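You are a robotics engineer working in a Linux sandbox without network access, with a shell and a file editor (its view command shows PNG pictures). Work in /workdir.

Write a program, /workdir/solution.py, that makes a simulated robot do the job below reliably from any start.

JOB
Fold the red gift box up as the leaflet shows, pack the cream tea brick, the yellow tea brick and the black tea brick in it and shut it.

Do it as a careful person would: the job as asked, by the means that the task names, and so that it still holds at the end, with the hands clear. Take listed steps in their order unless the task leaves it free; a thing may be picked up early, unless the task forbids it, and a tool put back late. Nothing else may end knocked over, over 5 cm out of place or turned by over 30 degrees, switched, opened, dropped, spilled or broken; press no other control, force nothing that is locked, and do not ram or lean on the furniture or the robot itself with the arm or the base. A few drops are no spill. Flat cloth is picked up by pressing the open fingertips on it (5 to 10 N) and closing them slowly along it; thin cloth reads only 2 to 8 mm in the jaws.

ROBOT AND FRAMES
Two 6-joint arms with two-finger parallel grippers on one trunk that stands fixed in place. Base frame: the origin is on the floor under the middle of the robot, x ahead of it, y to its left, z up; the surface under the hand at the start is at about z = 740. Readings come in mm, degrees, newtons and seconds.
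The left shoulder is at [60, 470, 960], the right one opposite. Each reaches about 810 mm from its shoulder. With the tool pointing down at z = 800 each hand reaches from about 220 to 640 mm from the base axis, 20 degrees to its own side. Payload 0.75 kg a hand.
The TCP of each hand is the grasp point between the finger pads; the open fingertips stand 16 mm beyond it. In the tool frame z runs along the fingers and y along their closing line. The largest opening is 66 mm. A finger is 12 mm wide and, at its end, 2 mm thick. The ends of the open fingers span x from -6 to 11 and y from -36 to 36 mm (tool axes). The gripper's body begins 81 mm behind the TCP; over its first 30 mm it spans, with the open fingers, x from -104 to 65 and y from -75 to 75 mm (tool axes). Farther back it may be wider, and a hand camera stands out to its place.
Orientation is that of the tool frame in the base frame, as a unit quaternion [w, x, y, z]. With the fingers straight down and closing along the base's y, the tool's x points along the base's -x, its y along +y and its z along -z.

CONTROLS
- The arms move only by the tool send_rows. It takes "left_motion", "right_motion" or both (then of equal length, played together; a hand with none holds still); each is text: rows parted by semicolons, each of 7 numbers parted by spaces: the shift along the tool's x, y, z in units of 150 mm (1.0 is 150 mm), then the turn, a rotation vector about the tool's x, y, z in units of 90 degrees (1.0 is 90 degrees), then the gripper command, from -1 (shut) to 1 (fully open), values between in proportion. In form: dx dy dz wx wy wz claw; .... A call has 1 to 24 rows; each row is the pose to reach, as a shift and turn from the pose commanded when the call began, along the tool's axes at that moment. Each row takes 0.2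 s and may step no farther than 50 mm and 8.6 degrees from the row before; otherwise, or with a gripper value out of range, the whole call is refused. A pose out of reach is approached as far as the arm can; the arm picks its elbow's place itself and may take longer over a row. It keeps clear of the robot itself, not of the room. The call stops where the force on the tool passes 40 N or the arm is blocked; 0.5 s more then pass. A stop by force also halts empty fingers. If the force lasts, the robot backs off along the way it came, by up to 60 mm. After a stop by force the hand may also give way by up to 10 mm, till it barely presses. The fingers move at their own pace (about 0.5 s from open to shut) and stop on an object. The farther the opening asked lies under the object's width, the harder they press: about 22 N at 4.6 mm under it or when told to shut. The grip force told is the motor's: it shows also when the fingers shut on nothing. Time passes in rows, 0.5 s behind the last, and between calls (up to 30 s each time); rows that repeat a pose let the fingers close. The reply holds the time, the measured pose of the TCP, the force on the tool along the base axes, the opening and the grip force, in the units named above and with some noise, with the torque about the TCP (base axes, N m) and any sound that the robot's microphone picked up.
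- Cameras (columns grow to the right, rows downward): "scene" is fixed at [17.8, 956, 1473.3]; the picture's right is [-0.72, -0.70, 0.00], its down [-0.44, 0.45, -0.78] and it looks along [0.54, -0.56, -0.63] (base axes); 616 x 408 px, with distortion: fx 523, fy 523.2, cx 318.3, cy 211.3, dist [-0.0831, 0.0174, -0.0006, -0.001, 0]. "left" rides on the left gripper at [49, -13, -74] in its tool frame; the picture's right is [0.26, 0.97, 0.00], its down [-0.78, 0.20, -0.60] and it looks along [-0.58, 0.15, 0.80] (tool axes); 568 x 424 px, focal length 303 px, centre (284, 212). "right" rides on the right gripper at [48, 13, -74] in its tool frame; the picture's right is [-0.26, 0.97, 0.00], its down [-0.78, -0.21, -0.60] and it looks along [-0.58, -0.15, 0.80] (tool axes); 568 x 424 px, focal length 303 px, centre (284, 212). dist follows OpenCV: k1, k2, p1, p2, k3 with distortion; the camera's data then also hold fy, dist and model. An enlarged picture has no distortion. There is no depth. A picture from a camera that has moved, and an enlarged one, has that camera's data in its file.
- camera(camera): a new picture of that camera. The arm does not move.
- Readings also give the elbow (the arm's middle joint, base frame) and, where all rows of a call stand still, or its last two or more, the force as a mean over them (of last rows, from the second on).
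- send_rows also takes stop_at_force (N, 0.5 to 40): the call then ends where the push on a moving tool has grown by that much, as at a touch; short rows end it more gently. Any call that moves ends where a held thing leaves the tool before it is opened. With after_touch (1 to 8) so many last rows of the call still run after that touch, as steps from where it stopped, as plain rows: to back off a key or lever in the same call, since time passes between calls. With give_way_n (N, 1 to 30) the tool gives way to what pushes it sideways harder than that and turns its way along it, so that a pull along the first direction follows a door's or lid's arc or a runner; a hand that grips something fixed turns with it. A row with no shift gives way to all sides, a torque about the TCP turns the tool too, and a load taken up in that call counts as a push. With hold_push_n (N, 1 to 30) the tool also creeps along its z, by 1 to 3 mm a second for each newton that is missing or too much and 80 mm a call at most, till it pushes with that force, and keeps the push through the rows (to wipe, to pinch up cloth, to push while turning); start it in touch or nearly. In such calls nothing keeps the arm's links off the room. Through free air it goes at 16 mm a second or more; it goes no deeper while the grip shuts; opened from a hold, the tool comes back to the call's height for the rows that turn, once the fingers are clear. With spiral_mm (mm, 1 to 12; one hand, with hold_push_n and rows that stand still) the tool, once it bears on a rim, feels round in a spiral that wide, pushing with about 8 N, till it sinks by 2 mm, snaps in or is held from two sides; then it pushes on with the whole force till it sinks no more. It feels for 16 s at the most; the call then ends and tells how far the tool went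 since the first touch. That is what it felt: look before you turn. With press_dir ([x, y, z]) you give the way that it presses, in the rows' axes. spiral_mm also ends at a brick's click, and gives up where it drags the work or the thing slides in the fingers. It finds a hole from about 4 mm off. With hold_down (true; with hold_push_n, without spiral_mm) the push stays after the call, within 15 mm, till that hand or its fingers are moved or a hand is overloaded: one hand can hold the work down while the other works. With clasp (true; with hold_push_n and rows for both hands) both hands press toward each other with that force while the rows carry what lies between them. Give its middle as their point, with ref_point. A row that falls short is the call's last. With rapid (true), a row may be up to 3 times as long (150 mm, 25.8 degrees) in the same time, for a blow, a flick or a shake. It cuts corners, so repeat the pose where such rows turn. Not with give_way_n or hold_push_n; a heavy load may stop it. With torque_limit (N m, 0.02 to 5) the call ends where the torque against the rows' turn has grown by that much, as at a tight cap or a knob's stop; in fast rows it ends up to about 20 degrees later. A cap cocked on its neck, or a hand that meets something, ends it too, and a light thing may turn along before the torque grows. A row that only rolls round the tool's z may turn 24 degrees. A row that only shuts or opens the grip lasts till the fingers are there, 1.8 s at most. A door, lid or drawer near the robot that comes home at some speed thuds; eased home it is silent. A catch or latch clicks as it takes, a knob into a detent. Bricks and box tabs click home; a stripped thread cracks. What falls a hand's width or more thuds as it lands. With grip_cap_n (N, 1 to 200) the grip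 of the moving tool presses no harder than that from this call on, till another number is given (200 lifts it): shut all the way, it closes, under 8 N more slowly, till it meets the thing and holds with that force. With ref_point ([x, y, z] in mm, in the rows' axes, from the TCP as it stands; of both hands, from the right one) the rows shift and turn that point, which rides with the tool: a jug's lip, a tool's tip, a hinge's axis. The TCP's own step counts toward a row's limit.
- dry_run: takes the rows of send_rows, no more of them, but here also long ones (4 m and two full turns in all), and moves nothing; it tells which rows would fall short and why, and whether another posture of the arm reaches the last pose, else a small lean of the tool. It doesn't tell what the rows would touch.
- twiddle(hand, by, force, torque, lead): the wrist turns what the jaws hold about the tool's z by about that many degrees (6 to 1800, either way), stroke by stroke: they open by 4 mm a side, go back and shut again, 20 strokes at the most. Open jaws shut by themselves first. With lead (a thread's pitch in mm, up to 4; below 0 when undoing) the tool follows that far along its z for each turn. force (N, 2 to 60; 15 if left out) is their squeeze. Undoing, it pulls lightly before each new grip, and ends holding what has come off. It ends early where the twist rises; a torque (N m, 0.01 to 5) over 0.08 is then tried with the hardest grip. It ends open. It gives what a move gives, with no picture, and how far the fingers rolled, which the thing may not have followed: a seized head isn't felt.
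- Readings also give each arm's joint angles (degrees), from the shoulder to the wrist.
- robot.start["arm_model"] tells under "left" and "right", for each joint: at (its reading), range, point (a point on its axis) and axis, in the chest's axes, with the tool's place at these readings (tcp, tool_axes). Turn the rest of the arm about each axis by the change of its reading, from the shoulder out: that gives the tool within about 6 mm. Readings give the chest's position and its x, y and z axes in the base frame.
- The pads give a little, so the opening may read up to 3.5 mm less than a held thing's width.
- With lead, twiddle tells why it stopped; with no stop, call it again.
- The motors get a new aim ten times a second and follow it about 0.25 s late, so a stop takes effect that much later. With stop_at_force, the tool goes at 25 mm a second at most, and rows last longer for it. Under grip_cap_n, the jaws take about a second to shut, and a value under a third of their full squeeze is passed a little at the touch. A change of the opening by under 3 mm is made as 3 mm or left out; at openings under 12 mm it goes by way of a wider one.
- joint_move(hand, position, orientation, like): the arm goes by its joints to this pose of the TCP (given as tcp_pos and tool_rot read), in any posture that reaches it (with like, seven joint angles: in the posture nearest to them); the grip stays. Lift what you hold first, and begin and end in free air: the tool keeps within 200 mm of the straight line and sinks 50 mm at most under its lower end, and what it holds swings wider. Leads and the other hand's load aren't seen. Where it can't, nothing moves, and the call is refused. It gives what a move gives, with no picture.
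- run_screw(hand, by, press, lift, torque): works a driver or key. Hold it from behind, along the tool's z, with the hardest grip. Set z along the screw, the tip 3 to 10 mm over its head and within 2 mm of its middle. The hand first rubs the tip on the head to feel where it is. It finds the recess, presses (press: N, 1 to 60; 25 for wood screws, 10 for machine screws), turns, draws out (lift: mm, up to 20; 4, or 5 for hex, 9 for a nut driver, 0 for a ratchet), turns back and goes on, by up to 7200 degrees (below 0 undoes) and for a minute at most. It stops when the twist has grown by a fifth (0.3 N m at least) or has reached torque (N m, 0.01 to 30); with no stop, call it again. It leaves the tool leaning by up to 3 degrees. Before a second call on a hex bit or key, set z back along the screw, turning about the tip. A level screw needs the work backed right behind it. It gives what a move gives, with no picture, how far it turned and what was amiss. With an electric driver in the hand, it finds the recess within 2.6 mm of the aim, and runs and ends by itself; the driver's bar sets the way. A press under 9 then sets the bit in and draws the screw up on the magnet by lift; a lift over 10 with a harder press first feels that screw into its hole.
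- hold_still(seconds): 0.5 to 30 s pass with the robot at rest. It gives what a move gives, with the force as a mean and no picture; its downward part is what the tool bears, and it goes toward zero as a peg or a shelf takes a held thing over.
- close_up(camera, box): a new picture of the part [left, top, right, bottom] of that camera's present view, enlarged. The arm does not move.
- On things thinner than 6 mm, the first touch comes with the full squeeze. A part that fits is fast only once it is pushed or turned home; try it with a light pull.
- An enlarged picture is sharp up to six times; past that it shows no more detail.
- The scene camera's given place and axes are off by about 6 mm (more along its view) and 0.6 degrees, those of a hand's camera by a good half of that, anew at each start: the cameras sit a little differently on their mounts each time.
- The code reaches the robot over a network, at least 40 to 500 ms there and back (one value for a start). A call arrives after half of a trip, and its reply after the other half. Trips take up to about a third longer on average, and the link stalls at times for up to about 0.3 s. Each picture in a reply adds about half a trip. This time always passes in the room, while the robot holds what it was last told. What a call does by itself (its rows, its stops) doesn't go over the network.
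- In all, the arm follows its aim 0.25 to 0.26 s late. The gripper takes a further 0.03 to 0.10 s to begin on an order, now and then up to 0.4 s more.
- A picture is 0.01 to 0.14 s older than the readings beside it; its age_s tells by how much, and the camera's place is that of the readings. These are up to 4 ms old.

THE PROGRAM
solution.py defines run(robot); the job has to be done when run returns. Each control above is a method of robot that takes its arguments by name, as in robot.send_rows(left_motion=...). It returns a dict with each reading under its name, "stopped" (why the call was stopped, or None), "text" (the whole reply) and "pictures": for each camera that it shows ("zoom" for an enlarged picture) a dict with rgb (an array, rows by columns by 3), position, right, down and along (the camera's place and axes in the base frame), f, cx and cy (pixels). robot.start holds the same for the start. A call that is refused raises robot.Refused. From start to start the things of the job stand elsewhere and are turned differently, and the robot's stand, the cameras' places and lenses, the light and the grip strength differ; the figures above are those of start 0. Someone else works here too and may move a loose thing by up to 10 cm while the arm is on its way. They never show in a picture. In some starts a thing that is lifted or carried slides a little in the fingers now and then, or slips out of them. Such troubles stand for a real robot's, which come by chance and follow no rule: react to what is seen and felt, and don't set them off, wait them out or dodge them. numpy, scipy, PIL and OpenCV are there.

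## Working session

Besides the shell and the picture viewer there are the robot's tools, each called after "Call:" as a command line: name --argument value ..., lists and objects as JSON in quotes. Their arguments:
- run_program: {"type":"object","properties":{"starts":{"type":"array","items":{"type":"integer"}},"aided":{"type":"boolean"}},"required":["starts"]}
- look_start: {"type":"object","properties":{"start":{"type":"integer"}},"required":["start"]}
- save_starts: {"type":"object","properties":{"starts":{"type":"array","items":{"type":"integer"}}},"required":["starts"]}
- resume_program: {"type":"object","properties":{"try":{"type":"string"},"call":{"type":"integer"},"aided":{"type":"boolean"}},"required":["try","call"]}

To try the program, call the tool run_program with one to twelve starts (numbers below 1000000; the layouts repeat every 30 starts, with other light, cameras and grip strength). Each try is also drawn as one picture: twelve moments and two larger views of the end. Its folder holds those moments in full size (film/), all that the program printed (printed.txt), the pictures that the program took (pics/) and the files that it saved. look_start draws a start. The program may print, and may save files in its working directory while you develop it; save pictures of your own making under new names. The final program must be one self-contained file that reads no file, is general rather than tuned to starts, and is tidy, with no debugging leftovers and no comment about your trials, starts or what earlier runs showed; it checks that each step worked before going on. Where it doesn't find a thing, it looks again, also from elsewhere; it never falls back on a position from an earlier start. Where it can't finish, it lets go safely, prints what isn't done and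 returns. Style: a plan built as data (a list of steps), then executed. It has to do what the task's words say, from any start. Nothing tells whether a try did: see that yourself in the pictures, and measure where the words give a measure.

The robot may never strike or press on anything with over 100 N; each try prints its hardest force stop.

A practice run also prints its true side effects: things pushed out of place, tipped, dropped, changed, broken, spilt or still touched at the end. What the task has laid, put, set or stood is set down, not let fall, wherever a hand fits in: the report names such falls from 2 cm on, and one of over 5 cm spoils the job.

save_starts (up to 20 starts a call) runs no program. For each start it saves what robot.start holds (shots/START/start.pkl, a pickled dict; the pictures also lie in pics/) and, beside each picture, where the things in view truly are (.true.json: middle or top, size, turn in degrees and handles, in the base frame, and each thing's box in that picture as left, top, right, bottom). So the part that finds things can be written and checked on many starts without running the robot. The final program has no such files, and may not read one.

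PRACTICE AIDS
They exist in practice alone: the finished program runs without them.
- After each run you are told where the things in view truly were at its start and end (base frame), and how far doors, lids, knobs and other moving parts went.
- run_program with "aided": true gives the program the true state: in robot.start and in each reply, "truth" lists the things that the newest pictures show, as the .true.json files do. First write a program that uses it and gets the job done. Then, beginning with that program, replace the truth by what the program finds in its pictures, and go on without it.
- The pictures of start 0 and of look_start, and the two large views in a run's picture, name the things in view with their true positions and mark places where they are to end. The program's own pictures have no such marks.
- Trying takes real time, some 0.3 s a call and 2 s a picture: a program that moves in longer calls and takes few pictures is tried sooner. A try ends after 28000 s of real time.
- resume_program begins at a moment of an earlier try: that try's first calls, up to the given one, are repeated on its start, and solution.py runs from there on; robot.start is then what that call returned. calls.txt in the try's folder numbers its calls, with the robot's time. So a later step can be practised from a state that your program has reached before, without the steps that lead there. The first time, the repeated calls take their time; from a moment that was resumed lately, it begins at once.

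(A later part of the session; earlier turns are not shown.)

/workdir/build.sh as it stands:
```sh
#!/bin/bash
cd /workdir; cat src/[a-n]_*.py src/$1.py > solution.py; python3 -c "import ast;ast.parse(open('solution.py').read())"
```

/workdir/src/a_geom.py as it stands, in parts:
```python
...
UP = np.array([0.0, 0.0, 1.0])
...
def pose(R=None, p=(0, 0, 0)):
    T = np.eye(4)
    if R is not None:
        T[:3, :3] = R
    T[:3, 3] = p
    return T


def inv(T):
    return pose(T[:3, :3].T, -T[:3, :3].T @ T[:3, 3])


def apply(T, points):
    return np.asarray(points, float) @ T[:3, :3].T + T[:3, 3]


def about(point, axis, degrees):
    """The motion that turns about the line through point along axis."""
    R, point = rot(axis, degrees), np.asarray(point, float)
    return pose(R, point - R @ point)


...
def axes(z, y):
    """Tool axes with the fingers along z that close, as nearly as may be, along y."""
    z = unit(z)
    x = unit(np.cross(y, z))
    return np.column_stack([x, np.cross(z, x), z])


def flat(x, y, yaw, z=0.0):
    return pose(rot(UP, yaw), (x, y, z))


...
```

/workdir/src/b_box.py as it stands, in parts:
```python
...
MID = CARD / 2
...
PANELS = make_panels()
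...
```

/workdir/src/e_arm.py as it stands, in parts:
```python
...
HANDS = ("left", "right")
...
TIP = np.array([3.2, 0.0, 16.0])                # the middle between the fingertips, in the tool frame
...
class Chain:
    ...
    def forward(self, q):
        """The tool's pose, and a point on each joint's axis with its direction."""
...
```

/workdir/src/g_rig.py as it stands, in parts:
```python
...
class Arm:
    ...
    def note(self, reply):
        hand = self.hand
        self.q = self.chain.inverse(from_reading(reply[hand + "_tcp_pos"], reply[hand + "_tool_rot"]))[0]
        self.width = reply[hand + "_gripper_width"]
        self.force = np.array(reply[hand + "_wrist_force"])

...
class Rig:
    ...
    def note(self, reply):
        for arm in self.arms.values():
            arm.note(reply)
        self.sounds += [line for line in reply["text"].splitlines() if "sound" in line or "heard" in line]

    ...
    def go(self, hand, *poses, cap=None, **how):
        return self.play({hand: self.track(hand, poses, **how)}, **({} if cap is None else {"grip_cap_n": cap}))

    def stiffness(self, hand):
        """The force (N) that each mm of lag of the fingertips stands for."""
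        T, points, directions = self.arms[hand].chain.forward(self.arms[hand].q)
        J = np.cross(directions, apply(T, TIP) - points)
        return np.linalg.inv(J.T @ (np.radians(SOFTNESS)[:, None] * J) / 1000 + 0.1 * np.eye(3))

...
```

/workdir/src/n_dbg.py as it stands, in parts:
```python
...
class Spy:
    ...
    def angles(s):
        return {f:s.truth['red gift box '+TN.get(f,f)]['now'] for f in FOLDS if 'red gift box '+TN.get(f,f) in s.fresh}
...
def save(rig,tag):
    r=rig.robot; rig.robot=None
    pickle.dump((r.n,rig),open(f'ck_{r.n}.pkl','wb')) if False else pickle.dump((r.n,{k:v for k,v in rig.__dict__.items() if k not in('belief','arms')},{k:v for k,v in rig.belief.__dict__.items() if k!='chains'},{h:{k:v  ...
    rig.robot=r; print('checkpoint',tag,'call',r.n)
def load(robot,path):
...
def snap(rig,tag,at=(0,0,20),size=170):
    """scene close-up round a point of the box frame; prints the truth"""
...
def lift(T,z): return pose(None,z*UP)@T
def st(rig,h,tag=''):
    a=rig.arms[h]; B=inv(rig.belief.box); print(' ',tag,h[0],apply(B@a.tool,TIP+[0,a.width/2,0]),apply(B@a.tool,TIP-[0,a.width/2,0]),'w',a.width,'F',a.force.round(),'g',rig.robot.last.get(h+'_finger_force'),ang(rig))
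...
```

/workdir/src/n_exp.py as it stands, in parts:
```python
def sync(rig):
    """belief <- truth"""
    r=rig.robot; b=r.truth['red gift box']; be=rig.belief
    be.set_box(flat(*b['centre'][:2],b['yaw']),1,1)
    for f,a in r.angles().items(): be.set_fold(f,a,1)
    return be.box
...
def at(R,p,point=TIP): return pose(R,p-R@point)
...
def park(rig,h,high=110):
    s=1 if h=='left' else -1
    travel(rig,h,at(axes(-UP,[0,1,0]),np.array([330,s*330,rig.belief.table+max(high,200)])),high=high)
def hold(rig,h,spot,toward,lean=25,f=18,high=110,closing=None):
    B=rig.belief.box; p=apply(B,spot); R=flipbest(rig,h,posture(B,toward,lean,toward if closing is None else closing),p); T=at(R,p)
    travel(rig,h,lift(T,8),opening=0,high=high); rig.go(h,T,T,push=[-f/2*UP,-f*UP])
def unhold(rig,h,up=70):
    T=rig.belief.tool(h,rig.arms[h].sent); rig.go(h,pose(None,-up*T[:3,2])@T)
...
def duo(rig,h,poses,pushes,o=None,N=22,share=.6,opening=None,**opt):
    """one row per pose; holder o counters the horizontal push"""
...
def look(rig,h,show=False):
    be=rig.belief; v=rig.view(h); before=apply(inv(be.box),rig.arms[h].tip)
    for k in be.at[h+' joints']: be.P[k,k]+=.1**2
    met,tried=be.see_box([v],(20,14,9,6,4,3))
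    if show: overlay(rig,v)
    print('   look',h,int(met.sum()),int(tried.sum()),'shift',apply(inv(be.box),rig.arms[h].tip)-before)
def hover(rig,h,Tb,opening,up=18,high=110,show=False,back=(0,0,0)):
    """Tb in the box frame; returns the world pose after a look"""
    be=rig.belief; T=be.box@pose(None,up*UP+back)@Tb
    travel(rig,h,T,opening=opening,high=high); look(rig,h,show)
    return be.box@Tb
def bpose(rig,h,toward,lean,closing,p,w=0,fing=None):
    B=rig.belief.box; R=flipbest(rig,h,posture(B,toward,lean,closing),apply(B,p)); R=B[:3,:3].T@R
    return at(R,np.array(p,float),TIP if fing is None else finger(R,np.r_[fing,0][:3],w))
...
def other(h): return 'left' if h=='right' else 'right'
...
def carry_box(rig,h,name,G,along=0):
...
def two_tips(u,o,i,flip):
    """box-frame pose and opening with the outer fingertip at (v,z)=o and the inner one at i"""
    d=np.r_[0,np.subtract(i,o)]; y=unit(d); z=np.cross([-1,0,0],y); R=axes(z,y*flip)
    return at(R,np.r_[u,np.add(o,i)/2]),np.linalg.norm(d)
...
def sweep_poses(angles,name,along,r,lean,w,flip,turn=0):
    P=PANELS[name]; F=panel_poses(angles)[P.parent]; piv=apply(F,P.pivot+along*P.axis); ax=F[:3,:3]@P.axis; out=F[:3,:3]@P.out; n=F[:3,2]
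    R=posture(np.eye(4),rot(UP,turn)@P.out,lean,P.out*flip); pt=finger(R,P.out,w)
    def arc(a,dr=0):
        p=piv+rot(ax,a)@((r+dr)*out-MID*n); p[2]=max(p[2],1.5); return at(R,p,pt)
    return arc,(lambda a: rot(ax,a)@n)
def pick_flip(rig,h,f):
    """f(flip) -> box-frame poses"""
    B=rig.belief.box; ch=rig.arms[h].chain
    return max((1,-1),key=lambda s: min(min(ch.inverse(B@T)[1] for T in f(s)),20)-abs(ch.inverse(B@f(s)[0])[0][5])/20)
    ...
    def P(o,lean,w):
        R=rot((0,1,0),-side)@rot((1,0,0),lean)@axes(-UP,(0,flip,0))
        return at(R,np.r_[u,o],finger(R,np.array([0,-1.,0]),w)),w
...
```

```bash
cd /workdir; cat >> src/n_exp.py <<'E'
def follow(rig,h,path,o=None,chunk=2,limit=22,within=3,tries=3,extra=None,tag='f'):
    """path: (pose, opening, push) in the box frame"""
    arm=rig.arms[h]; B=rig.belief.box; extra=np.zeros(3) if extra is None else extra
    for k in range(0,len(path),chunk):
        part=path[k:k+chunk]
        for n in range(tries):
            f=np.array([B[:3,:3]@p+extra for _,_,p in part]); f*=np.minimum(1,limit/(np.linalg.norm(f,axis=1,keepdims=True)+1e-9))
            if duo(rig,h,[B@T for T,_,_ in part],f,o,24,opening=[w for _,w,_ in part]): print('STOP')
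            lag=apply(B@part[-1][0],TIP)-arm.tip; extra=f[-1]-B[:3,:3]@part[-1][2]+.7*rig.stiffness(h)@lag
            st(rig,h,'%s%d f%s lag%s'%(tag,k,(f[-1]@B[:3,:3])[1:].round(),(lag@B[:3,:3])[1:].round()))
            if np.linalg.norm(lag)<within: break
            part=part[-1:]
    return extra
def crimp_pose(i,flip,u=0,r=31):
    """i: how far the inner wall hangs below level"""
    c,s=np.cos(np.radians(i)),np.sin(np.radians(i)); v=np.interp(i,[0,50],[-65.5,-63])
    inner=np.array([v+np.interp(i,[-40,0],[4,7])+r*c+1.5*s,np.interp(i,[-40,0],[51,46.5])-r*s+1.5*c])
    zo=np.interp(i,[-45,0,20,45,90],[33,32,29,23,15.5])
    F=np.interp(i,[-40,0,15,50,80],[0,5,10,8,4]); push=np.array([0,np.interp(i,[-40,0,20],[6,3,0]),-F])
    return (*two_tips(u,np.array([v,min(zo,inner[1])]),inner,flip),push)
def crimp4(rig,h,F=8):
    be=rig.belief; o=other(h); arm=rig.arms[h]; B=be.box; v=B[:3,1]; flip=np.sign((inv(B)@arm.tool)[1,1])
    o_=np.array([-65.5,33.]); P=lambda w,l: (*two_tips(0,o_,o_+w*np.array([np.cos(l),np.sin(l)]),flip),np.array([0,6.,0]))
    e=follow(rig,h,[P(64,.8),P(64,.9),P(64,1.02),P(56,1.03),P(50,1.03),P(50,1.03)],o,chunk=3,tag='over')
    e=follow(rig,h,[crimp_pose(i,flip) for i in range(-42,25,6)],o,chunk=3,extra=e)
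    snap(rig,'half',(0,-60,20),110); unhold(rig,o,70); save(rig,'half')
    e=follow(rig,h,[crimp_pose(i,flip) for i in range(30,70,7)],None,chunk=2,extra=e)
    T=B@crimp_pose(75,flip)[0]; rig.go(h,T,T,T,T,opening=0,push=-4*UP); st(rig,h,'shut'); snap(rig,'shut',(0,-60,20),110); save(rig,'shut')
    if arm.width>20: return
    rig.go(h,T,T,opening=30); st(rig,h,'open'); rig.go(h,lift(T,80)); st(rig,h,'away'); snap(rig,'away',(0,-60,20),110)
E
./build.sh x_2
```

```text
(no output)
```

Call:
resume_program --try "035_start12" --call 277 --aided true

```text
start 12: the program ran to its end; ended at 477 s after 21 calls; force stops 0; side effects: none; picture: runs/037_start12/film.png
truly, at the start (base frame, mm): red gift box middle [406.0, 112.0, 741.0], turned 31.0 degrees; tea brick middle [551.0, -61.0, 749.0], turned 58.0 degrees; red gift box inside top [405.0, 113.0, 743.0], turned 31.0 degrees; tea brick middle [279.0, -153.0, 749.0], turned 10.0 degrees; tea brick middle [368.0, -188.0, 749.0], turned 105.0 degrees; red gift box back wall middle [363.0, 185.0, 741.0], turned to -0.0 degrees (shut 90.0, open 0.0); red gift box left back ear middle [257.0, 121.0, 741.0], turned to 0.0 degrees (shut 90.0, open 0.0); red gift box left side middle [299.0, 49.0, 741.0], turned to 0.0 degrees (shut 90.0, open 0.0); red gift box lid middle [323.0, 253.0, 741.0], turned to -0.0 degrees (shut 90.0, open 0.0); red gift box left lid wing middle [224.0, 197.0, 741.0], turned to 0.0 degrees (shut 90.0, open 0.0); red gift box left front ear middle [343.0, -26.0, 741.0], turned to -0.0 degrees (shut 90.0, open 0.0); red gift box front wall middle [449.0, 39.0, 741.0], turned to -0.0 degrees (shut 90.0, open 0.0); red gift box lid flap middle [285.0, 317.0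, 741.0], turned to 0.0 degrees (shut 90.0, open 0.0); red gift box right back ear middle [470.0, 247.0, 741.0], turned to 0.0 degrees (shut 90.0, open 0.0); red gift box right lid wing middle [419.0, 313.0, 741.0], turned to 0.0 degrees (shut 90.0, open 0.0); red gift box wall top middle [462.0, 17.0, 741.0], turned to -0.0 degrees (shut 90.0, open 0.0)
truly, at the end (base frame, mm): red gift box middle [407.0, 42.0, 742.0], turned 2.0 degrees; tea brick middle [573.0, -171.0, 749.0], turned 110.0 degrees; red gift box inside top [407.0, 43.0, 743.0], turned 2.0 degrees; red gift box inner wall middle [409.0, -30.0, 796.0], turned to 31.2 degrees (shut 90.0, open 0.0); red gift box back wall middle [405.0, 126.0, 742.0], turned to -0.0 degrees (shut 90.0, open 0.0); red gift box right back ear middle [486.0, 108.0, 767.0], turned to 75.8 degrees (shut 90.0, open 0.0); red gift box wall top middle [410.0, -48.0, 779.0], turned to 59.6 degrees (shut 90.0, open 0.0); red gift box left back ear middle [325.0, 104.0, 768.0], turned to 76.6 degrees (shut 90.0, open 0.0); red gift box front wall middle [409.0, -35.0, 759.0], turned to 49.1 degrees (shut 90.0, open 0.0); red gift box right side middle [512.0, 45.0, 764.0], turned to 81.5 degrees (shut 90.0, open 0.0); red gift box left front ear middle [331.0, -24.0, 768.0], turned to 78.8 degrees (shut 90.0, open 0.0); red gift box lid middle [403.0, 205.0, 742.0], turned to -0.1 degrees (shut 90.0, open 0.0); red gift box left side middle [302.0, 39.0, 764.0], turned to 80.2 degrees (shut 90.0, open 0.0); red gift box right lid wing middle [517.0, 211.0, 742.0], turned to 0.4 degrees (shut 90.0, open 0.0); red gift box left lid wing middle [290.0, 205.0, 742.0], turned to 0.3 degrees (shut 90.0, open 0.0); red gift box lid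 flap middle [401.0, 280.0, 742.0], turned to 0.1 degrees (shut 90.0, open 0.0)
truly, parts that move: red gift box back wall turns from 90 (shut) to 0 (open) degrees: -0 at the start, -0 to 1.7 on the way, -0 at the end; red gift box left back ear turns from 90 (shut) to 0 (open) degrees: 0 at the start, 0 to 76.9 on the way, 76.6 at the end; red gift box left side turns from 90 (shut) to 0 (open) degrees: 0 at the start, 0 to 91.8 on the way, 80.2 at the end; red gift box lid turns from 90 (shut) to 0 (open) degrees: -0 at the start, -0.1 to 0.9 on the way, -0.1 at the end; red gift box left lid wing turns from 90 (shut) to 0 (open) degrees: 0 at the start, 0 to 0.3 on the way, 0.3 at the end; red gift box left front ear turns from 90 (shut) to 0 (open) degrees: -0 at the start, -0 to 106.5 on the way, 78.8 at the end; red gift box front wall turns from 90 (shut) to 0 (open) degrees: -0 at the start, -0 to 89.8 on the way, 49.1 at the end; red gift box lid flap turns from 90 (shut) to 0 (open) degrees: 0 at the start, 0 to 0.1 on the way, 0.1 at the end
[  1.1 -64.3  33.4] w 50.1 F [ 3. -1.  4.] g 1.5 | [405, 27] t0 top=50 ls=76
  f0 f[-0.  1.] lag[0. 1.] r [ -1.3 -34.4  66.7] [ -1.2 -66.1  31.4] w 47.4 F [-1. -5. -6.] g 0.1 | [405, 27] t0 front=86 top=61 rs=80 rfe=97 ls=78 lfe=99
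  f3 f[-1. -1.] lag[0. 1.] r [ -1.1 -29.5  54.8] [ -1.  -65.7  31.1] w 43.2 F [-10. -10.   6.] g 0.7 | [405, 27] t0 front=90 top=74 inner=4 rs=84 rfe=104 ls=84 lfe=106
  f6 f[-3. -5.] lag[2. 4.] r [ -1.1 -29.   40.9] [ -1.  -67.2  27.4] w 40.5 F [ -9. -11.   5.] g 0.4 | [405, 27] t0 top=95 inner=6 rs=91 rfe=99 ls=92 lfe=101
  f6 f[-2. -3.] lag[2. 4.] r [ -1.2 -29.3  40.7] [ -1.  -67.3  27.6] w 40.2 F [ -9. -12.   6.] g 0.5 | [405, 27] t0 rfe=96
  f6 f[-1. -2.] lag[1. 3.] r [ -1.3 -28.3  41.3] [ -1.  -66.3  28.1] w 40.2 F [-3. -5.  4.] g 0.0 | [405, 27] t0 front=89 rfe=93 lfe=100
  f9 f[-3. -3.] lag[ 1. -2.] r [ -1.2 -29.3  37.1] [ -0.9 -66.   29.7] w 37.5 F [-12. -15.   8.] g 0.3 | [405, 27] t0 top=96 inner=12 rs=90 rfe=91 lfe=97
[287 465s] half box [405, 27, 741] 1 tilt 0 front=88 top=96 inner=11 rs=90 rbe=76 ls=91 lfe=96 lbe=76
checkpoint half call 288
  f0 f[ 1. -5.] lag[-1. -5.] r [  0.2 -28.9  34.4] [  0.4 -63.4  29.8] w 34.8 F [-13. -16.  12.] g 6.0 | [406, 29] t0 inner=18 lfe=95
  f0 f[ 3. -8.] lag[-1. -5.] r [  0.3 -28.9  34.2] [  0.5 -63.4  29.7] w 34.8 F [-4. -5. 14.] g 4.9 | [406, 29] t0 
  f0 f[  4. -12.] lag[-0. -2.] r [  0.3 -30.3  31.2] [  0.6 -63.6  27. ] w 33.6 F [-10. -14.  13.] g 1.3 | [406, 29] t0 inner=25 lfe=94
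  f2 f[  4. -12.] lag[0. 3.] r [  0.7 -36.5  20.7] [  0.8 -62.3  19.5] w 25.8 F [-10. -12.   8.] g 2.3 | [407, 30] t0 top=98 inner=48 lfe=90
   [293] ['stopped in row 2 (right hand): the held thing left the tool; the commanded pose is now the measured one']
STOP
  f4 f[ 3. -8.] lag[-0.  2.] r [ -0.6 -41.1  17. ] [ -0.5 -62.7  16.9] w 21.6 F [ 9. 12.  2.] g 3.2 | [406, 30] t0 inner=59
  shut r [  1.4 -40.6  24.9] [  1.6 -59.5  24.6] w 18.9 F [11. 15. -5.] g 31.6 | [408, 31] t3 top=96 inner=62 back=2
[295 474s] shut box [408, 31, 746] 2 tilt 3 front=88 top=96 inner=62 back=1 lid=0 rs=90 rbe=76 ls=91 lfe=89 lbe=76
checkpoint shut call 295
  open r [  2.1 -34.7  29.3] [  2.4 -65.3  28.8] w 30.6 F [ 6.  8. -6.] g 1.8 | [409, 28] t1 front=87 top=89 inner=46 ls=90
  away r [  1.9 -36.8 110.1] [  2.1 -66.8 109.7] w 30.0 F [-2. -2. -6.] g 0.0 | [407, 42] t0 front=49 top=60 inner=31 back=-0 rs=82 ls=80 lfe=79
[298 477s] away box [407, 42, 742] 2 tilt 0 front=49 top=59 inner=31 rs=81 rbe=75 ls=80 lfe=78 lbe=76
```

```bash
cd /workdir
cat >> src/n_exp.py <<'E'
def crimp5(rig,h):
    be=rig.belief; arm=rig.arms[h]; B=be.box; v=B[:3,1]; flip=np.sign((inv(B)@arm.tool)[1,1])
    e=follow(rig,h,[crimp_pose(i,flip,r=r) for i,r in ((25,33),(32,35),(39,36),(46,37),(53,38),(60,39))],None,chunk=2,tries=2,extra=-3*UP)
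    P=lambda zo,zi,w: (*two_tips(0,np.array([-63,zo]),np.array([-63+w,zi]),flip),np.array([0,0,-4.]))
    e=follow(rig,h,[P(9,7,25),P(8,4,25)],None,chunk=2,tries=2); save(rig,'low')
    T=B@P(8,4,25)[0]; rig.go(h,T,T,T,opening=0,push=-4*UP); st(rig,h,'shut')
    for zo,zi,w in ((6,5,18),(4,6,16),(7,6,14),(4,5,12)):
        T=B@P(zo,zi,w)[0]; rig.go(h,T,T,opening=0,push=-2*UP); st(rig,h,'roll')
    snap(rig,'shut',(0,-60,20),110); save(rig,'shut')
    if arm.width>14: return
    rig.go(h,T,T,opening=30); st(rig,h,'open'); rig.go(h,lift(T,80)); st(rig,h,'away'); snap(rig,'away',(0,-60,20),110); save(rig,'away')
E
cat > src/x_2.py <<'E'
def run(robot):
    rig=load(robot,'037_start12/ck_288.pkl'); be=rig.belief
    snap(rig,'pre',(0,0,0),200)
    crimp5(rig,'right')
E
./build.sh x_2
```

```text
(no output)
```

Call:
resume_program --try "037_start12" --call 288 --aided true

```text
start 12: the program ran to its end; ended at 485 s after 17 calls; force stops 0; side effects: none; picture: runs/038_start12/film.png
truly, at the start (base frame, mm): red gift box middle [406.0, 112.0, 741.0], turned 31.0 degrees; tea brick middle [551.0, -61.0, 749.0], turned 58.0 degrees; red gift box inside top [405.0, 113.0, 743.0], turned 31.0 degrees; tea brick middle [279.0, -153.0, 749.0], turned 10.0 degrees; tea brick middle [368.0, -188.0, 749.0], turned 105.0 degrees; red gift box back wall middle [363.0, 185.0, 741.0], turned to -0.0 degrees (shut 90.0, open 0.0); red gift box left back ear middle [257.0, 121.0, 741.0], turned to 0.0 degrees (shut 90.0, open 0.0); red gift box left side middle [299.0, 49.0, 741.0], turned to 0.0 degrees (shut 90.0, open 0.0); red gift box lid middle [323.0, 253.0, 741.0], turned to -0.0 degrees (shut 90.0, open 0.0); red gift box left lid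 wing middle [224.0, 197.0, 741.0], turned to 0.0 degrees (shut 90.0, open 0.0); red gift box left front ear middle [343.0, -26.0, 741.0], turned to -0.0 degrees (shut 90.0, open 0.0); red gift box front wall middle [449.0, 39.0, 741.0], turned to -0.0 degrees (shut 90.0, open 0.0); red gift box lid flap middle [285.0, 317.0, 741.0], turned to 0.0 degrees (shut 90.0, open 0.0); red gift box right back ear middle [470.0, 247.0, 741.0], turned to 0.0 degrees (shut 90.0, open 0.0); red gift box right lid wing middle [419.0, 313.0, 741.0], turned to 0.0 degrees (shut 90.0, open 0.0); red gift box wall top middle [462.0, 17.0, 741.0], turned to -0.0 degrees (shut 90.0, open 0.0)
truly, at the end (base frame, mm): red gift box middle [408.0, 35.0, 742.0], turned 1.0 degrees; tea brick middle [573.0, -171.0, 749.0], turned 110.0 degrees; red gift box inside top [408.0, 37.0, 743.0], turned 1.0 degrees; red gift box wall top middle [410.0, -23.0, 788.0], turned to 70.2 degrees (shut 90.0, open 0.0); red gift box back wall middle [406.0, 120.0, 742.0], turned to -0.0 degrees (shut 90.0, open 0.0); red gift box right back ear middle [484.0, 102.0, 765.0], turned to 75.9 degrees (shut 90.0, open 0.0); red gift box inner wall middle [410.0, -19.0, 767.0], turned to 107.8 degrees (shut 90.0, open 0.0); red gift box front wall middle [410.0, -26.0, 764.0], turned to 89.7 degrees (shut 90.0, open 0.0); red gift box left back ear middle [329.0, 98.0, 765.0], turned to 76.6 degrees (shut 90.0, open 0.0); red gift box left front ear middle [336.0, -25.0, 765.0], turned to 89.6 degrees (shut 90.0, open 0.0); red gift box right side middle [511.0, 38.0, 764.0], turned to 88.3 degrees (shut 90.0, open 0.0); red gift box lid middle [404.0, 199.0, 742.0], turned to 0.0 degrees (shut 90.0, open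 0.0); red gift box left side middle [306.0, 33.0, 764.0], turned to 88.3 degrees (shut 90.0, open 0.0); red gift box right lid wing middle [518.0, 204.0, 742.0], turned to 0.4 degrees (shut 90.0, open 0.0); red gift box left lid wing middle [291.0, 198.0, 742.0], turned to 0.1 degrees (shut 90.0, open 0.0); red gift box lid flap middle [403.0, 273.0, 742.0], turned to 0.1 degrees (shut 90.0, open 0.0)
truly, parts that move: red gift box back wall turns from 90 (shut) to 0 (open) degrees: -0 at the start, -0.3 to 2.1 on the way, -0 at the end; red gift box left back ear turns from 90 (shut) to 0 (open) degrees: 0 at the start, 0 to 76.9 on the way, 76.6 at the end; red gift box left side turns from 90 (shut) to 0 (open) degrees: 0 at the start, 0 to 91.8 on the way, 88.3 at the end; red gift box lid turns from 90 (shut) to 0 (open) degrees: -0 at the start, -0 to 0.4 on the way, 0 at the end; red gift box left lid wing turns from 90 (shut) to 0 (open) degrees: 0 at the start, 0 to 0.1 on the way, 0.1 at the end; red gift box left front ear turns from 90 (shut) to 0 (open) degrees: -0 at the start, -0 to 106.5 on the way, 89.6 at the end; red gift box front wall turns from 90 (shut) to 0 (open) degrees: -0 at the start, -0 to 90.5 on the way, 89.7 at the end; red gift box lid flap turns from 90 (shut) to 0 (open) degrees: 0 at the start, 0 to 0.1 on the way, 0.1 at the end
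[289 467s] pre box [405, 27, 741] 1 tilt 0 front=88 top=96 inner=11 rs=90 rbe=76 ls=91 lfe=96 lbe=76
  f0 f[ -0. -12.] lag[3. 7.] r [ -1.8 -29.4  21.6] [ -1.6 -66.8  18.8] w 37.5 F [ -9. -12.   7.] g 1.0 | [405, 27] t0 front=88 top=98 inner=34 rs=90 rbe=76 ls=91 lfe=91 lbe=77
  f0 f[ 0. -8.] lag[3. 9.] r [ -2.9 -29.1  19.6] [ -2.8 -66.9  17.3] w 37.8 F [-0. -2.  6.] g 2.1 | [405, 26] t0 
  f2 f[-0. -3.] lag[1. 3.] r [ -2.1 -31.3  17.9] [ -1.9 -64.   18. ] w 32.7 F [-12. -18.   4.] g 3.2 | [406, 29] t0 inner=42 lfe=90
  f2 f[ 1. -2.] lag[0. 3.] r [ -1.4 -30.2  18.3] [ -1.1 -63.2  18.5] w 33.0 F [-13. -18.   2.] g 3.2 | [406, 29] t0 
   [294] ['stopped in row 2 (right hand): the held thing left the tool; the commanded pose is now the measured one']
STOP
  f4 f[1. 0.] lag[-2.  1.] r [ -0.2 -33.1  12.7] [  0.  -61.9  12.7] w 28.8 F [10. 13.  2.] g 1.8 | [407, 31] t0 inner=52
  f0 f[ 0. -4.] lag[ -3. -11.] r [  1.1 -35.2  15. ] [  1.3 -59.3  18.5] w 24.3 F [-13. -20.   4.] g 4.8 | [409, 35] t2 inner=60 back=2
  f0 f[  1. -10.] lag[-4. -9.] r [  1.8 -34.6  13.7] [  1.8 -59.   17.3] w 24.6 F [-3. -5.  7.] g 5.7 | [409, 35] t1 
checkpoint low call 296
  shut r [  2.2 -41.7  18.7] [  2.1 -50.6  20.1] w 9.0 F [-6. -8.  5.] g 32.6 | [410, 42] t2 front=90 top=70 inner=110 rs=88 ls=88
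  roll r [  2.  -45.5  17.8] [  2.1 -53.6  18.1] w 8.1 F [15. 20. -4.] g 33.4 | [409, 38] t1 top=71
  roll r [  1.7 -47.7  16.3] [  1.7 -55.7  15.3] w 8.1 F [13. 16. -5.] g 33.5 | [409, 37] t8 top=70 back=-0
  roll r [  1.8 -47.8  18.6] [  1.9 -55.9  19.1] w 8.1 F [-14. -19.   2.] g 33.1 | [409, 35] t2 top=71 back=2
  roll r [  1.7 -49.3  15.9] [  1.8 -57.4  15.2] w 8.1 F [13. 16. -5.] g 32.3 | [409, 35] t6 inner=109 back=-0
[302 482s] shut box [408, 35, 748] 1 tilt 6 front=89 top=71 inner=108 rs=88 rbe=75 ls=88 lfe=89 lbe=76
checkpoint shut call 302
  open r [  2.4 -37.2  18.9] [  2.6 -67.4  15.9] w 30.3 F [ 7.  9. -6.] g 0.0 | [408, 35] t0 top=70 inner=108
  away r [  2.  -38.9  99.2] [  2.1 -69.   96.2] w 30.3 F [-3. -2. -6.] g 0.0 | [408, 35] t0 
[305 485s] away box [408, 35, 742] 1 tilt 0 front=89 top=70 inner=107 rs=88 rbe=75 ls=88 lfe=89 lbe=76
checkpoint away call 305
```

```bash
cd /workdir
cat > src/x_2.py <<'E'
def run(robot):
    rig=load(robot,'038_start12/ck_305.pkl'); be=rig.belief; h='right'; arm=rig.arms[h]
    snap(rig,'pre',(0,-50,20),120); B=sync(rig); flip=np.sign((inv(B)@arm.tool)[1,1])
    look(rig,h,True); B=be.box
    T=B@at(axes(-UP,(0,flip,0)),np.array([0,-58,50.]))
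    rig.go(h,lift(T,30),opening=0); rig.go(h,lift(T,5))
    for f in (3,8,14,20,28):
        rig.go(h,T,T,push=-f*UP); st(rig,h,'press %d'%f)
    rig.go(h,lift(T,30)); st(rig,h,'off'); snap(rig,'pressed',(0,-50,20),120)
    if rig.robot.angles()['top']<85:
        rig.go(h,lift(T,30),opening=26); T=lift(T,-28); rig.go(h,T)
        for cap in (8,16,200):
            rig.go(h,T,T,T,T,opening=0,cap=cap); st(rig,h,'squeeze')
            rig.go(h,lift(T,-4),lift(T,-4),push=-min(cap,30)*UP); st(rig,h,'down')
            rig.go(h,T,T,opening=20); st(rig,h,'open')
        rig.go(h,lift(T,70)); snap(rig,'squeezed',(0,-50,20),120)
    save(rig,'tray')
E
./build.sh x_2
```

```text
(no output)
```

Call:
resume_program --try "038_start12" --call 305 --aided true

```text
start 12: the program ran to its end; ended at 510 s after 24 calls; force stops 0; side effects: none; picture: runs/039_start12/film.png
truly, at the start (base frame, mm): red gift box middle [406.0, 112.0, 741.0], turned 31.0 degrees; tea brick middle [551.0, -61.0, 749.0], turned 58.0 degrees; red gift box inside top [405.0, 113.0, 743.0], turned 31.0 degrees; tea brick middle [279.0, -153.0, 749.0], turned 10.0 degrees; tea brick middle [368.0, -188.0, 749.0], turned 105.0 degrees; red gift box back wall middle [363.0, 185.0, 741.0], turned to -0.0 degrees (shut 90.0, open 0.0); red gift box left back ear middle [257.0, 121.0, 741.0], turned to 0.0 degrees (shut 90.0, open 0.0); red gift box left side middle [299.0, 49.0, 741.0], turned to 0.0 degrees (shut 90.0, open 0.0); red gift box lid middle [323.0, 253.0, 741.0], turned to -0.0 degrees (shut 90.0, open 0.0); red gift box left lid wing middle [224.0, 197.0, 741.0], turned to 0.0 degrees (shut 90.0, open 0.0); red gift box left front ear middle [343.0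, -26.0, 741.0], turned to -0.0 degrees (shut 90.0, open 0.0); red gift box front wall middle [449.0, 39.0, 741.0], turned to -0.0 degrees (shut 90.0, open 0.0); red gift box lid flap middle [285.0, 317.0, 741.0], turned to 0.0 degrees (shut 90.0, open 0.0); red gift box right back ear middle [470.0, 247.0, 741.0], turned to 0.0 degrees (shut 90.0, open 0.0); red gift box right lid wing middle [419.0, 313.0, 741.0], turned to 0.0 degrees (shut 90.0, open 0.0); red gift box wall top middle [462.0, 17.0, 741.0], turned to -0.0 degrees (shut 90.0, open 0.0)
truly, at the end (base frame, mm): red gift box middle [408.0, 41.0, 742.0], turned 2.0 degrees; tea brick middle [573.0, -171.0, 749.0], turned 110.0 degrees; red gift box inside top [408.0, 43.0, 743.0], turned 2.0 degrees; red gift box back wall middle [406.0, 126.0, 742.0], turned to -0.2 degrees (shut 90.0, open 0.0); red gift box wall top middle [410.0, -17.0, 787.0], turned to 80.2 degrees (shut 90.0, open 0.0); red gift box right back ear middle [483.0, 108.0, 765.0], turned to 75.8 degrees (shut 90.0, open 0.0); red gift box left back ear middle [329.0, 103.0, 765.0], turned to 76.6 degrees (shut 90.0, open 0.0); red gift box inner wall middle [410.0, -13.0, 766.0], turned to 98.7 degrees (shut 90.0, open 0.0); red gift box front wall middle [410.0, -20.0, 764.0], turned to 89.4 degrees (shut 90.0, open 0.0); red gift box right side middle [510.0, 44.0, 764.0], turned to 88.7 degrees (shut 90.0, open 0.0); red gift box left front ear middle [336.0, -19.0, 765.0], turned to 89.6 degrees (shut 90.0, open 0.0); red gift box left side middle [306.0, 38.0, 764.0], turned to 88.7 degrees (shut 90.0, open 0.0); red gift box lid middle [403.0, 205.0, 742.0], turned to 0.0 degrees (shut 90.0, open 0.0); red gift box right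 lid wing middle [517.0, 211.0, 742.0], turned to 0.4 degrees (shut 90.0, open 0.0); red gift box left lid wing middle [290.0, 204.0, 742.0], turned to 0.1 degrees (shut 90.0, open 0.0); red gift box lid flap middle [401.0, 279.0, 742.0], turned to 0.1 degrees (shut 90.0, open 0.0)
truly, parts that move: red gift box back wall turns from 90 (shut) to 0 (open) degrees: -0 at the start, -0.4 to 2.1 on the way, -0.2 at the end; red gift box left back ear turns from 90 (shut) to 0 (open) degrees: 0 at the start, 0 to 76.9 on the way, 76.6 at the end; red gift box left side turns from 90 (shut) to 0 (open) degrees: 0 at the start, 0 to 91.7 on the way, 88.7 at the end; red gift box lid turns from 90 (shut) to 0 (open) degrees: -0 at the start, -0 to 0.4 on the way, 0 at the end; red gift box left lid wing turns from 90 (shut) to 0 (open) degrees: 0 at the start, 0 to 0.1 on the way, 0.1 at the end; red gift box left front ear turns from 90 (shut) to 0 (open) degrees: -0 at the start, -0 to 89.6 on the way, 89.6 at the end; red gift box front wall turns from 90 (shut) to 0 (open) degrees: -0 at the start, -0 to 90.5 on the way, 89.4 at the end; red gift box lid flap turns from 90 (shut) to 0 (open) degrees: 0 at the start, 0 to 0.1 on the way, 0.1 at the end
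[306 485s] pre box [408, 35, 742] 1 tilt 0 front=89 top=70 inner=107 rs=88 rbe=75 ls=88 lfe=89 lbe=76
   look right 22 53 shift [-0.3  0.1 -0.1]
  press 3 r [ -0.5 -56.   56.9] [ -0.5 -56.   56.9] w 0.0 F [-10. -13.   1.] g 22.3 | [408, 35] t0 front=90 top=70 inner=108 rs=88 rbe=76 ls=88 lfe=90 lbe=77
  press 8 r [ -1.2 -57.   53.4] [ -1.2 -57.   53.4] w 0.0 F [2. 2. 5.] g 22.2 | [408, 35] t0 
  press 14 r [ -2.  -58.   48.5] [ -2.  -58.   48.5] w 0.0 F [ 0. -0.  6.] g 22.4 | [408, 35] t0 
  press 20 r [ -2.  -58.1  48.2] [ -2.  -58.1  48.2] w 0.0 F [ -9. -13.  10.] g 22.9 | [408, 35] t0 
  press 28 r [ -2. -58.  48.] [ -2. -58.  48.] w 0.0 F [-7. -8. 16.] g 22.4 | [408, 35] t0 
  off r [  0.6 -54.1  93.5] [  0.6 -54.1  93.5] w 0.0 F [-1. -4. -7.] g 22.9 | [408, 35] t0 
[316 493s] pressed box [408, 35, 742] 1 tilt 0 front=89 top=70 inner=107 rs=88 rbe=75 ls=88 lfe=89 lbe=76
  squeeze r [  0.8 -48.6  34.5] [  0.8 -57.6  34.4] w 9.0 F [1. 2. 4.] g 9.8 | [408, 41] t0 
  down r [  0.8 -48.4  33.1] [  0.9 -57.7  33. ] w 9.3 F [-11. -13.  12.] g 10.1 | [408, 41] t0 
  open r [  1.3 -43.3  37.6] [  1.4 -63.4  37.3] w 20.1 F [ 6.  8. -6.] g 0.1 | [408, 41] t0 
  squeeze r [  0.6 -49.4  38. ] [  0.6 -58.4  37.9] w 9.0 F [15. 18. -0.] g 14.6 | [408, 41] t0 
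  down r [  0.6 -49.2  35.9] [  0.6 -58.2  35.8] w 9.0 F [ 1.  2. 20.] g 15.2 | [408, 41] t0 
  open r [ -0.3 -44.2  36.1] [ -0.3 -64.3  36. ] w 20.1 F [-2. -4. -6.] g 0.0 | [408, 40] t0 
  squeeze r [  0.3 -49.4  37.5] [  0.3 -57.5  37.5] w 8.1 F [ 3.  4. -0.] g 32.8 | [408, 41] t0 inner=110
  down r [  0.4 -48.9  34.7] [  0.4 -57.3  34.6] w 8.4 F [ 0.  0. 29.] g 33.2 | [408, 41] t0 top=78 inner=102
   [327] ['heard: click, click']
  open r [ -0.2 -43.8  35.8] [ -0.1 -64.2  35.6] w 20.4 F [-3. -4. -6.] g 0.1 | [408, 41] t0 top=80 inner=99
[329 510s] squeezed box [408, 41, 742] 2 tilt 0 front=89 top=80 inner=98 rs=88 rbe=75 ls=88 lfe=89 lbe=76
checkpoint tray call 329
```

```bash
cd /workdir
cat >> src/n_exp.py <<'E'
def anchor(rig,h):
    arm=rig.arms[h]; T=lift(arm.chain.forward(arm.q)[0],15); x,y,z,w=Rotation.from_matrix(T[:3,:3]).as_quat()
    rig.note(rig.robot.joint_move(hand=h,position=T[:3,3].tolist(),orientation=[w,x,y,z])); arm.aim=T; arm.sent=arm.q.copy(); arm.way=np.zeros(6)
def crack2(rig,h,name,along,f=20,cap=9,a=17,w=58):
    be=rig.belief; P=PANELS[name]; p=P.pivot+along*P.axis+(P.length+5-w)*P.out
    Tb=about(p,P.axis,-2.7)@bpose(rig,h,P.out,0,P.out,p+.5*UP,w,-P.out)
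    T=hover(rig,h,Tb,w); B=be.box; inner=apply(B,p+MID*UP); u=B[:3,:3]@P.out
    rig.go(h,lift(T,5)); rig.go(h,T,T,push=[-f/2*UP,-f*.8*UP]); rig.go(h,T,T,T,T,T,opening=0,push=-f*.8*UP,cap=cap); st(rig,h,'closed')
    Q=about(inner,np.cross(UP,u),-a)@T
    rig.go(h,Q,push=-f*UP-4*u,speed=10); st(rig,h,'rocked')
    Q=lift(Q,3); rig.go(h,Q,Q,Q,opening=66,cap=200); rig.go(h,pose(None,-20*Q[:3,2]+30*UP)@Q); st(rig,h,'rest')
def sweep3(rig,h,name,top,r,along=0,lean=35,w=24,M=150,o=None):
    be=rig.belief; P=PANELS[name]; a0=be.angles[name]; an=dict(be.angles)
    flip=pick_flip(rig,h,lambda s:[sweep_poses(an,name,along,r,lean,w,s)[0](a) for a in (0,top)])
    arc,nrm=sweep_poses(an,name,along,r,lean,w,flip)
    T=hover(rig,h,arc(0,P.length-r+9),w); B=be.box; rig.go(h,T); rig.go(h,B@arc(0),speed=6); st(rig,h,'under')
    s=np.r_[np.arange(6,top,8.),top]
    follow(rig,h,[(arc(a),w,nrm(a)*M/r*np.clip((a-a0)/(13+.7*a0),0,1)) for a in s],o,chunk=5,within=2,tries=2)
    s=np.arange(top,.58*(top-13)-12,-10)
    rig.go(h,*[B@arc(a) for a in s],speed=12); rig.go(h,B@pose(None,15*P.out+50*UP)@arc(s[-1]),speed=16); st(rig,h,'rest')
E
cat > src/x_2.py <<'E'
def run(robot):
    rig=load(robot,'039_start12/ck_329.pkl'); be=rig.belief
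    for h in HANDS: anchor(rig,h)
    park(rig,'right'); snap(rig,'pre',(0,0,20),200); B=sync(rig)
    carry_box(rig,'left','left side',flat(345,0,-90,be.table)); park(rig,'left'); snap(rig,'L3',(0,100,20),220); sync(rig); save(rig,'L3')
    for h,o,s in (('right','left',1),('left','right',-1)):
        P=PANELS[h+' wing']; along=(168-P.pivot[1])*P.axis[1]
        park(rig,o); crack2(rig,h,h+' wing',along); snap(rig,'cracked',(0,150,0),200); sync(rig)
        if be.angles[h+' wing']<2: return
        park(rig,h); hold(rig,o,(-s*25,165,1),(-s,0),f=22); snap(rig,'hold',(0,150,0),200); sync(rig)
        sweep3(rig,h,h+' wing',160,27,along,o=o); unhold(rig,o); snap(rig,'swept',(0,150,0),200); sync(rig)
    save(rig,'wings')
E
./build.sh x_2
```

```text
(no output)
```

Call:
resume_program --try "039_start12" --call 329 --aided true

```text
start 12: the program crashed; ended at 568 s after 30 calls; force stops 0; side effects: brick box lid is still touched; brick box right dust is still touched; picture: runs/040_start12/film.png
truly, at the start (base frame, mm): red gift box middle [406.0, 112.0, 741.0], turned 31.0 degrees; tea brick middle [551.0, -61.0, 749.0], turned 58.0 degrees; red gift box inside top [405.0, 113.0, 743.0], turned 31.0 degrees; tea brick middle [279.0, -153.0, 749.0], turned 10.0 degrees; tea brick middle [368.0, -188.0, 749.0], turned 105.0 degrees; red gift box back wall middle [363.0, 185.0, 741.0], turned to -0.0 degrees (shut 90.0, open 0.0); red gift box left back ear middle [257.0, 121.0, 741.0], turned to 0.0 degrees (shut 90.0, open 0.0); red gift box left side middle [299.0, 49.0, 741.0], turned to 0.0 degrees (shut 90.0, open 0.0); red gift box lid middle [323.0, 253.0, 741.0], turned to -0.0 degrees (shut 90.0, open 0.0); red gift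 box left lid wing middle [224.0, 197.0, 741.0], turned to 0.0 degrees (shut 90.0, open 0.0); red gift box left front ear middle [343.0, -26.0, 741.0], turned to -0.0 degrees (shut 90.0, open 0.0); red gift box front wall middle [449.0, 39.0, 741.0], turned to -0.0 degrees (shut 90.0, open 0.0); red gift box lid flap middle [285.0, 317.0, 741.0], turned to 0.0 degrees (shut 90.0, open 0.0); red gift box right back ear middle [470.0, 247.0, 741.0], turned to 0.0 degrees (shut 90.0, open 0.0); red gift box right lid wing middle [419.0, 313.0, 741.0], turned to 0.0 degrees (shut 90.0, open 0.0); red gift box wall top middle [462.0, 17.0, 741.0], turned to -0.0 degrees (shut 90.0, open 0.0)
truly, at the end (base frame, mm): red gift box middle [345.0, 1.0, 742.0], turned -90.0 degrees; tea brick middle [573.0, -171.0, 749.0], turned 110.0 degrees; tea brick middle [256.0, -159.0, 749.0], turned 30.0 degrees; tea brick middle [307.0, -217.0, 749.0], turned 138.0 degrees; red gift box right lid wing middle [511.0, -111.0, 742.0], turned to 0.2 degrees (shut 90.0, open 0.0); red gift box lid middle [508.0, 3.0, 741.0], turned to 0.1 degrees (shut 90.0, open 0.0); red gift box right back ear middle [410.0, -76.0, 765.0], turned to 75.8 degrees (shut 90.0, open 0.0); red gift box lid flap middle [582.0, 3.0, 742.0], turned to 0.1 degrees (shut 90.0, open 0.0); red gift box back wall middle [429.0, 2.0, 742.0], turned to -0.1 degrees (shut 90.0, open 0.0); red gift box right side middle [345.0, -101.0, 764.0], turned to 88.7 degrees (shut 90.0, open 0.0); red gift box left lid wing middle [510.0, 116.0, 742.0], turned to 0.1 degrees (shut 90.0, open 0.0); red gift box inner wall middle [290.0, 1.0, 766.0], turned to 98.7 degrees (shut 90.0, open 0.0); red gift box wall top middle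 [286.0, 1.0, 787.0], turned to 80.3 degrees (shut 90.0, open 0.0); red gift box front wall middle [283.0, 1.0, 764.0], turned to 89.4 degrees (shut 90.0, open 0.0); red gift box left side middle [344.0, 103.0, 764.0], turned to 88.7 degrees (shut 90.0, open 0.0); samples carton middle [705.0, -310.0, 815.0], turned -87.0 degrees
truly, parts that move: red gift box back wall turns from 90 (shut) to 0 (open) degrees: -0 at the start, -0.4 to -0 on the way, -0.1 at the end; red gift box left back ear turns from 90 (shut) to 0 (open) degrees: 0 at the start, 0 to 76.6 on the way, 76.6 at the end; red gift box left side turns from 90 (shut) to 0 (open) degrees: 0 at the start, 0 to 88.7 on the way, 88.7 at the end; red gift box lid turns from 90 (shut) to 0 (open) degrees: -0 at the start, -0 to 0.2 on the way, 0.1 at the end; red gift box left lid wing turns from 90 (shut) to 0 (open) degrees: 0 at the start, 0 to 0.1 on the way, 0.1 at the end; red gift box left front ear turns from 90 (shut) to 0 (open) degrees: -0 at the start, -0 to 89.6 on the way, 89.6 at the end; red gift box front wall turns from 90 (shut) to 0 (open) degrees: -0 at the start, -0 to 90 on the way, 89.4 at the end; red gift box lid flap turns from 90 (shut) to 0 (open) degrees: 0 at the start, 0 to 0.1 on the way, 0.1 at the end
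[334 517s] pre box [408, 41, 742] 2 tilt 0 front=89 top=80 inner=98 rs=88 rbe=75 ls=88 lfe=89 lbe=76
carry 27.86944663240621
   look left 22 34 shift [-0.5 -1.1  0. ]
[351 551s] L3 box [345, 1, 742] -90 tilt 0 front=89 top=80 inner=98 rs=88 rbe=75 ls=88 lfe=89 lbe=76
checkpoint L3 call 351
   look right 46 46 shift [0.2 0.4 0.4]
  closed r [ 79.  164.1   1. ] [133.8 164.7  -1.8] w 54.9 F [ 4.  4. 19.] g 6.7 | [345, 1] t0 front=89 top=80 inner=99 rs=89 rbe=76 lbe=77
Traceback (most recent call last):
  File "solution.py", line 1284, in run
    park(rig,o); crack2(rig,h,h+' wing',along); snap(rig,'cracked',(0,150,0),200); sync(rig)
                 ~~~~~~^^^^^^^^^^^^^^^^^^^^^^^
  File "solution.py", line 1266, in crack2
    rig.go(h,Q,push=-f*UP-4*u,speed=10); st(rig,h,'rocked')
    ~~~~~~^^^^^^^^^^^^^^^^^^^^^^^^^^^^^
  File "solution.py", line 699, in go
    return self.play({hand: self.track(hand, poses, **how)}, **({} if cap is None else {"grip_cap_n": cap}))
                            ~~~~~~~~~~^^^^^^^^^^^^^^^^^^^^
  File "solution.py", line 692, in track
    readings += [arm.reading_for(T) for T in part]
                 ~~~~~~~~~~~~~~~^^^
  File "solution.py", line 612, in reading_for
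    raise Trouble(f"the {self.hand} hand does not reach {np.round(T[:3, 3])}")
<run_path>.Trouble: the right hand does not reach [ 516. -105.  762.]
```

```bash
cd /workdir; cat > src/x_2.py <<'E'
def run(robot):
    rig=load(robot,'039_start12/ck_329.pkl'); be=rig.belief
    for h in HANDS: anchor(rig,h)
    park(rig,'left'); snap(rig,'pre',(0,0,20),200); B=sync(rig)
    carry_box(rig,'right','left side',flat(500,20,90,be.table)); park(rig,'right'); snap(rig,'L3',(0,100,20),220); sync(rig); save(rig,'L3')
    for h,o,s in (('right','left',-1),('left','right',1)):
        name=o+' wing'; P=PANELS[name]; along=(168-P.pivot[1])*P.axis[1]
        park(rig,o); crack2(rig,h,name,along); snap(rig,'cracked',(0,150,0),200); sync(rig)
        if be.angles[name]<2: return
        park(rig,h); hold(rig,o,(-s*25,165,1),(-s,0),f=22); snap(rig,'hold',(0,150,0),200); sync(rig)
        sweep3(rig,h,name,160,27,along,o=o); unhold(rig,o); snap(rig,'swept',(0,150,0),200); sync(rig)
    save(rig,'wings')
E
./build.sh x_2
```

```text
(no output)
```

Call:
resume_program --try "039_start12" --call 329 --aided true

```text
start 12: the program ran to its end; ended at 570 s after 34 calls; force stops 0; side effects: none; picture: runs/041_start12/film.png
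truly, at the start (base frame, mm): red gift box middle [406.0, 112.0, 741.0], turned 31.0 degrees; tea brick middle [551.0, -61.0, 749.0], turned 58.0 degrees; red gift box inside top [405.0, 113.0, 743.0], turned 31.0 degrees; tea brick middle [279.0, -153.0, 749.0], turned 10.0 degrees; tea brick middle [368.0, -188.0, 749.0], turned 105.0 degrees; red gift box back wall middle [363.0, 185.0, 741.0], turned to -0.0 degrees (shut 90.0, open 0.0); red gift box left back ear middle [257.0, 121.0, 741.0], turned to 0.0 degrees (shut 90.0, open 0.0); red gift box left side middle [299.0, 49.0, 741.0], turned to 0.0 degrees (shut 90.0, open 0.0); red gift box lid middle [323.0, 253.0, 741.0], turned to -0.0 degrees (shut 90.0, open 0.0); red gift box left lid wing middle [224.0, 197.0, 741.0], turned to 0.0 degrees (shut 90.0, open 0.0); red gift box left front ear middle [343.0, -26.0, 741.0], turned to -0.0 degrees (shut 90.0, open 0.0); red gift box front wall middle [449.0, 39.0, 741.0], turned to -0.0 degrees (shut 90.0, open 0.0); red gift box lid flap middle [285.0, 317.0, 741.0], turned to 0.0 degrees (shut 90.0, open 0.0); red gift box right back ear middle [470.0, 247.0, 741.0], turned to 0.0 degrees (shut 90.0, open 0.0); red gift box right lid wing middle [419.0, 313.0, 741.0], turned to 0.0 degrees (shut 90.0, open 0.0); red gift box wall top middle [462.0, 17.0, 741.0], turned to -0.0 degrees (shut 90.0, open 0.0)
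truly, at the end (base frame, mm): red gift box middle [501.0, 28.0, 742.0], turned 91.0 degrees; tea brick middle [573.0, -171.0, 749.0], turned 110.0 degrees; red gift box inside top [499.0, 28.0, 743.0], turned 91.0 degrees; tea brick middle [256.0, -159.0, 749.0], turned 30.0 degrees; tea brick middle [307.0, -217.0, 749.0], turned 138.0 degrees; red gift box left lid wing middle [336.0, -87.0, 742.0], turned to 1.6 degrees (shut 90.0, open 0.0); red gift box left back ear middle [437.0, -50.0, 764.0], turned to 76.6 degrees (shut 90.0, open 0.0); red gift box lid middle [337.0, 26.0, 742.0], turned to 0.0 degrees (shut 90.0, open 0.0); red gift box lid flap middle [263.0, 26.0, 742.0], turned to 0.1 degrees (shut 90.0, open 0.0); red gift box back wall middle [416.0, 27.0, 742.0], turned to -0.0 degrees (shut 90.0, open 0.0); red gift box left side middle [502.0, -74.0, 764.0], turned to 88.7 degrees (shut 90.0, open 0.0); red gift box right back ear middle [436.0, 105.0, 764.0], turned to 75.7 degrees (shut 90.0, open 0.0); red gift box right lid wing middle [334.0, 140.0, 742.0], turned to 0.4 degrees (shut 90.0, open 0.0); red gift box left front ear middle [560.0, -45.0, 765.0], turned to 89.6 degrees (shut 90.0, open 0.0); red gift box wall top middle [559.0, 29.0, 787.0], turned to 80.3 degrees (shut 90.0, open 0.0); red gift box inner wall middle [555.0, 29.0, 766.0], turned to 98.7 degrees (shut 90.0, open 0.0)
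truly, parts that move: red gift box back wall turns from 90 (shut) to 0 (open) degrees: -0 at the start, -0.3 to -0 on the way, -0 at the end; red gift box left back ear turns from 90 (shut) to 0 (open) degrees: 0 at the start, 0 to 76.6 on the way, 76.6 at the end; red gift box left side turns from 90 (shut) to 0 (open) degrees: 0 at the start, 0 to 88.7 on the way, 88.7 at the end; red gift box lid turns from 90 (shut) to 0 (open) degrees: -0 at the start, -0 to 0.1 on the way, 0 at the end; red gift box left lid wing turns from 90 (shut) to 0 (open) degrees: 0 at the start, 0 to 1.6 on the way, 1.6 at the end; red gift box left front ear turns from 90 (shut) to 0 (open) degrees: -0 at the start, -0 to 89.6 on the way, 89.6 at the end; red gift box front wall turns from 90 (shut) to 0 (open) degrees: -0 at the start, -0 to 89.4 on the way, 89.4 at the end; red gift box lid flap turns from 90 (shut) to 0 (open) degrees: 0 at the start, 0 to 0.1 on the way, 0.1 at the end
[336 520s] pre box [408, 41, 742] 2 tilt 0 front=89 top=80 inner=98 rs=88 rbe=75 ls=88 lfe=89 lbe=76
carry 9.543033232386378
   look right 60 83 shift [ 1.2 -0.8  0.2]
[351 550s] L3 box [499, 23, 742] 91 tilt 0 top=80 rs=88 rbe=75 ls=88 lbe=76
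checkpoint L3 call 351
   look right 69 88 shift [-1.9 -2.1  0.2]
  closed r [-81.6 171.    1.9] [-133.7  170.9   -0.7] w 52.2 F [ 0.  0. 18.] g 8.6 | [499, 23] t0 front=89 top=80 inner=99 rbe=76 ls=89 lfe=90 lbe=77
  rocked r [-86.3 172.    2. ] [-123.8  171.8   11.5] w 38.7 F [-3. -2. 14.] g 0.0 | [498, 20] t0 lw=2
  rest r [-71.9 170.   53. ] [-135.8  169.5   69.3] w 66.0 F [-2. -3. -7.] g 0.1 | [501, 28] t0 
[363 570s] cracked box [501, 28, 742] 91 tilt 0 top=80 inner=98 rbe=75 ls=88 lfe=89 lbe=76 lw=1
```

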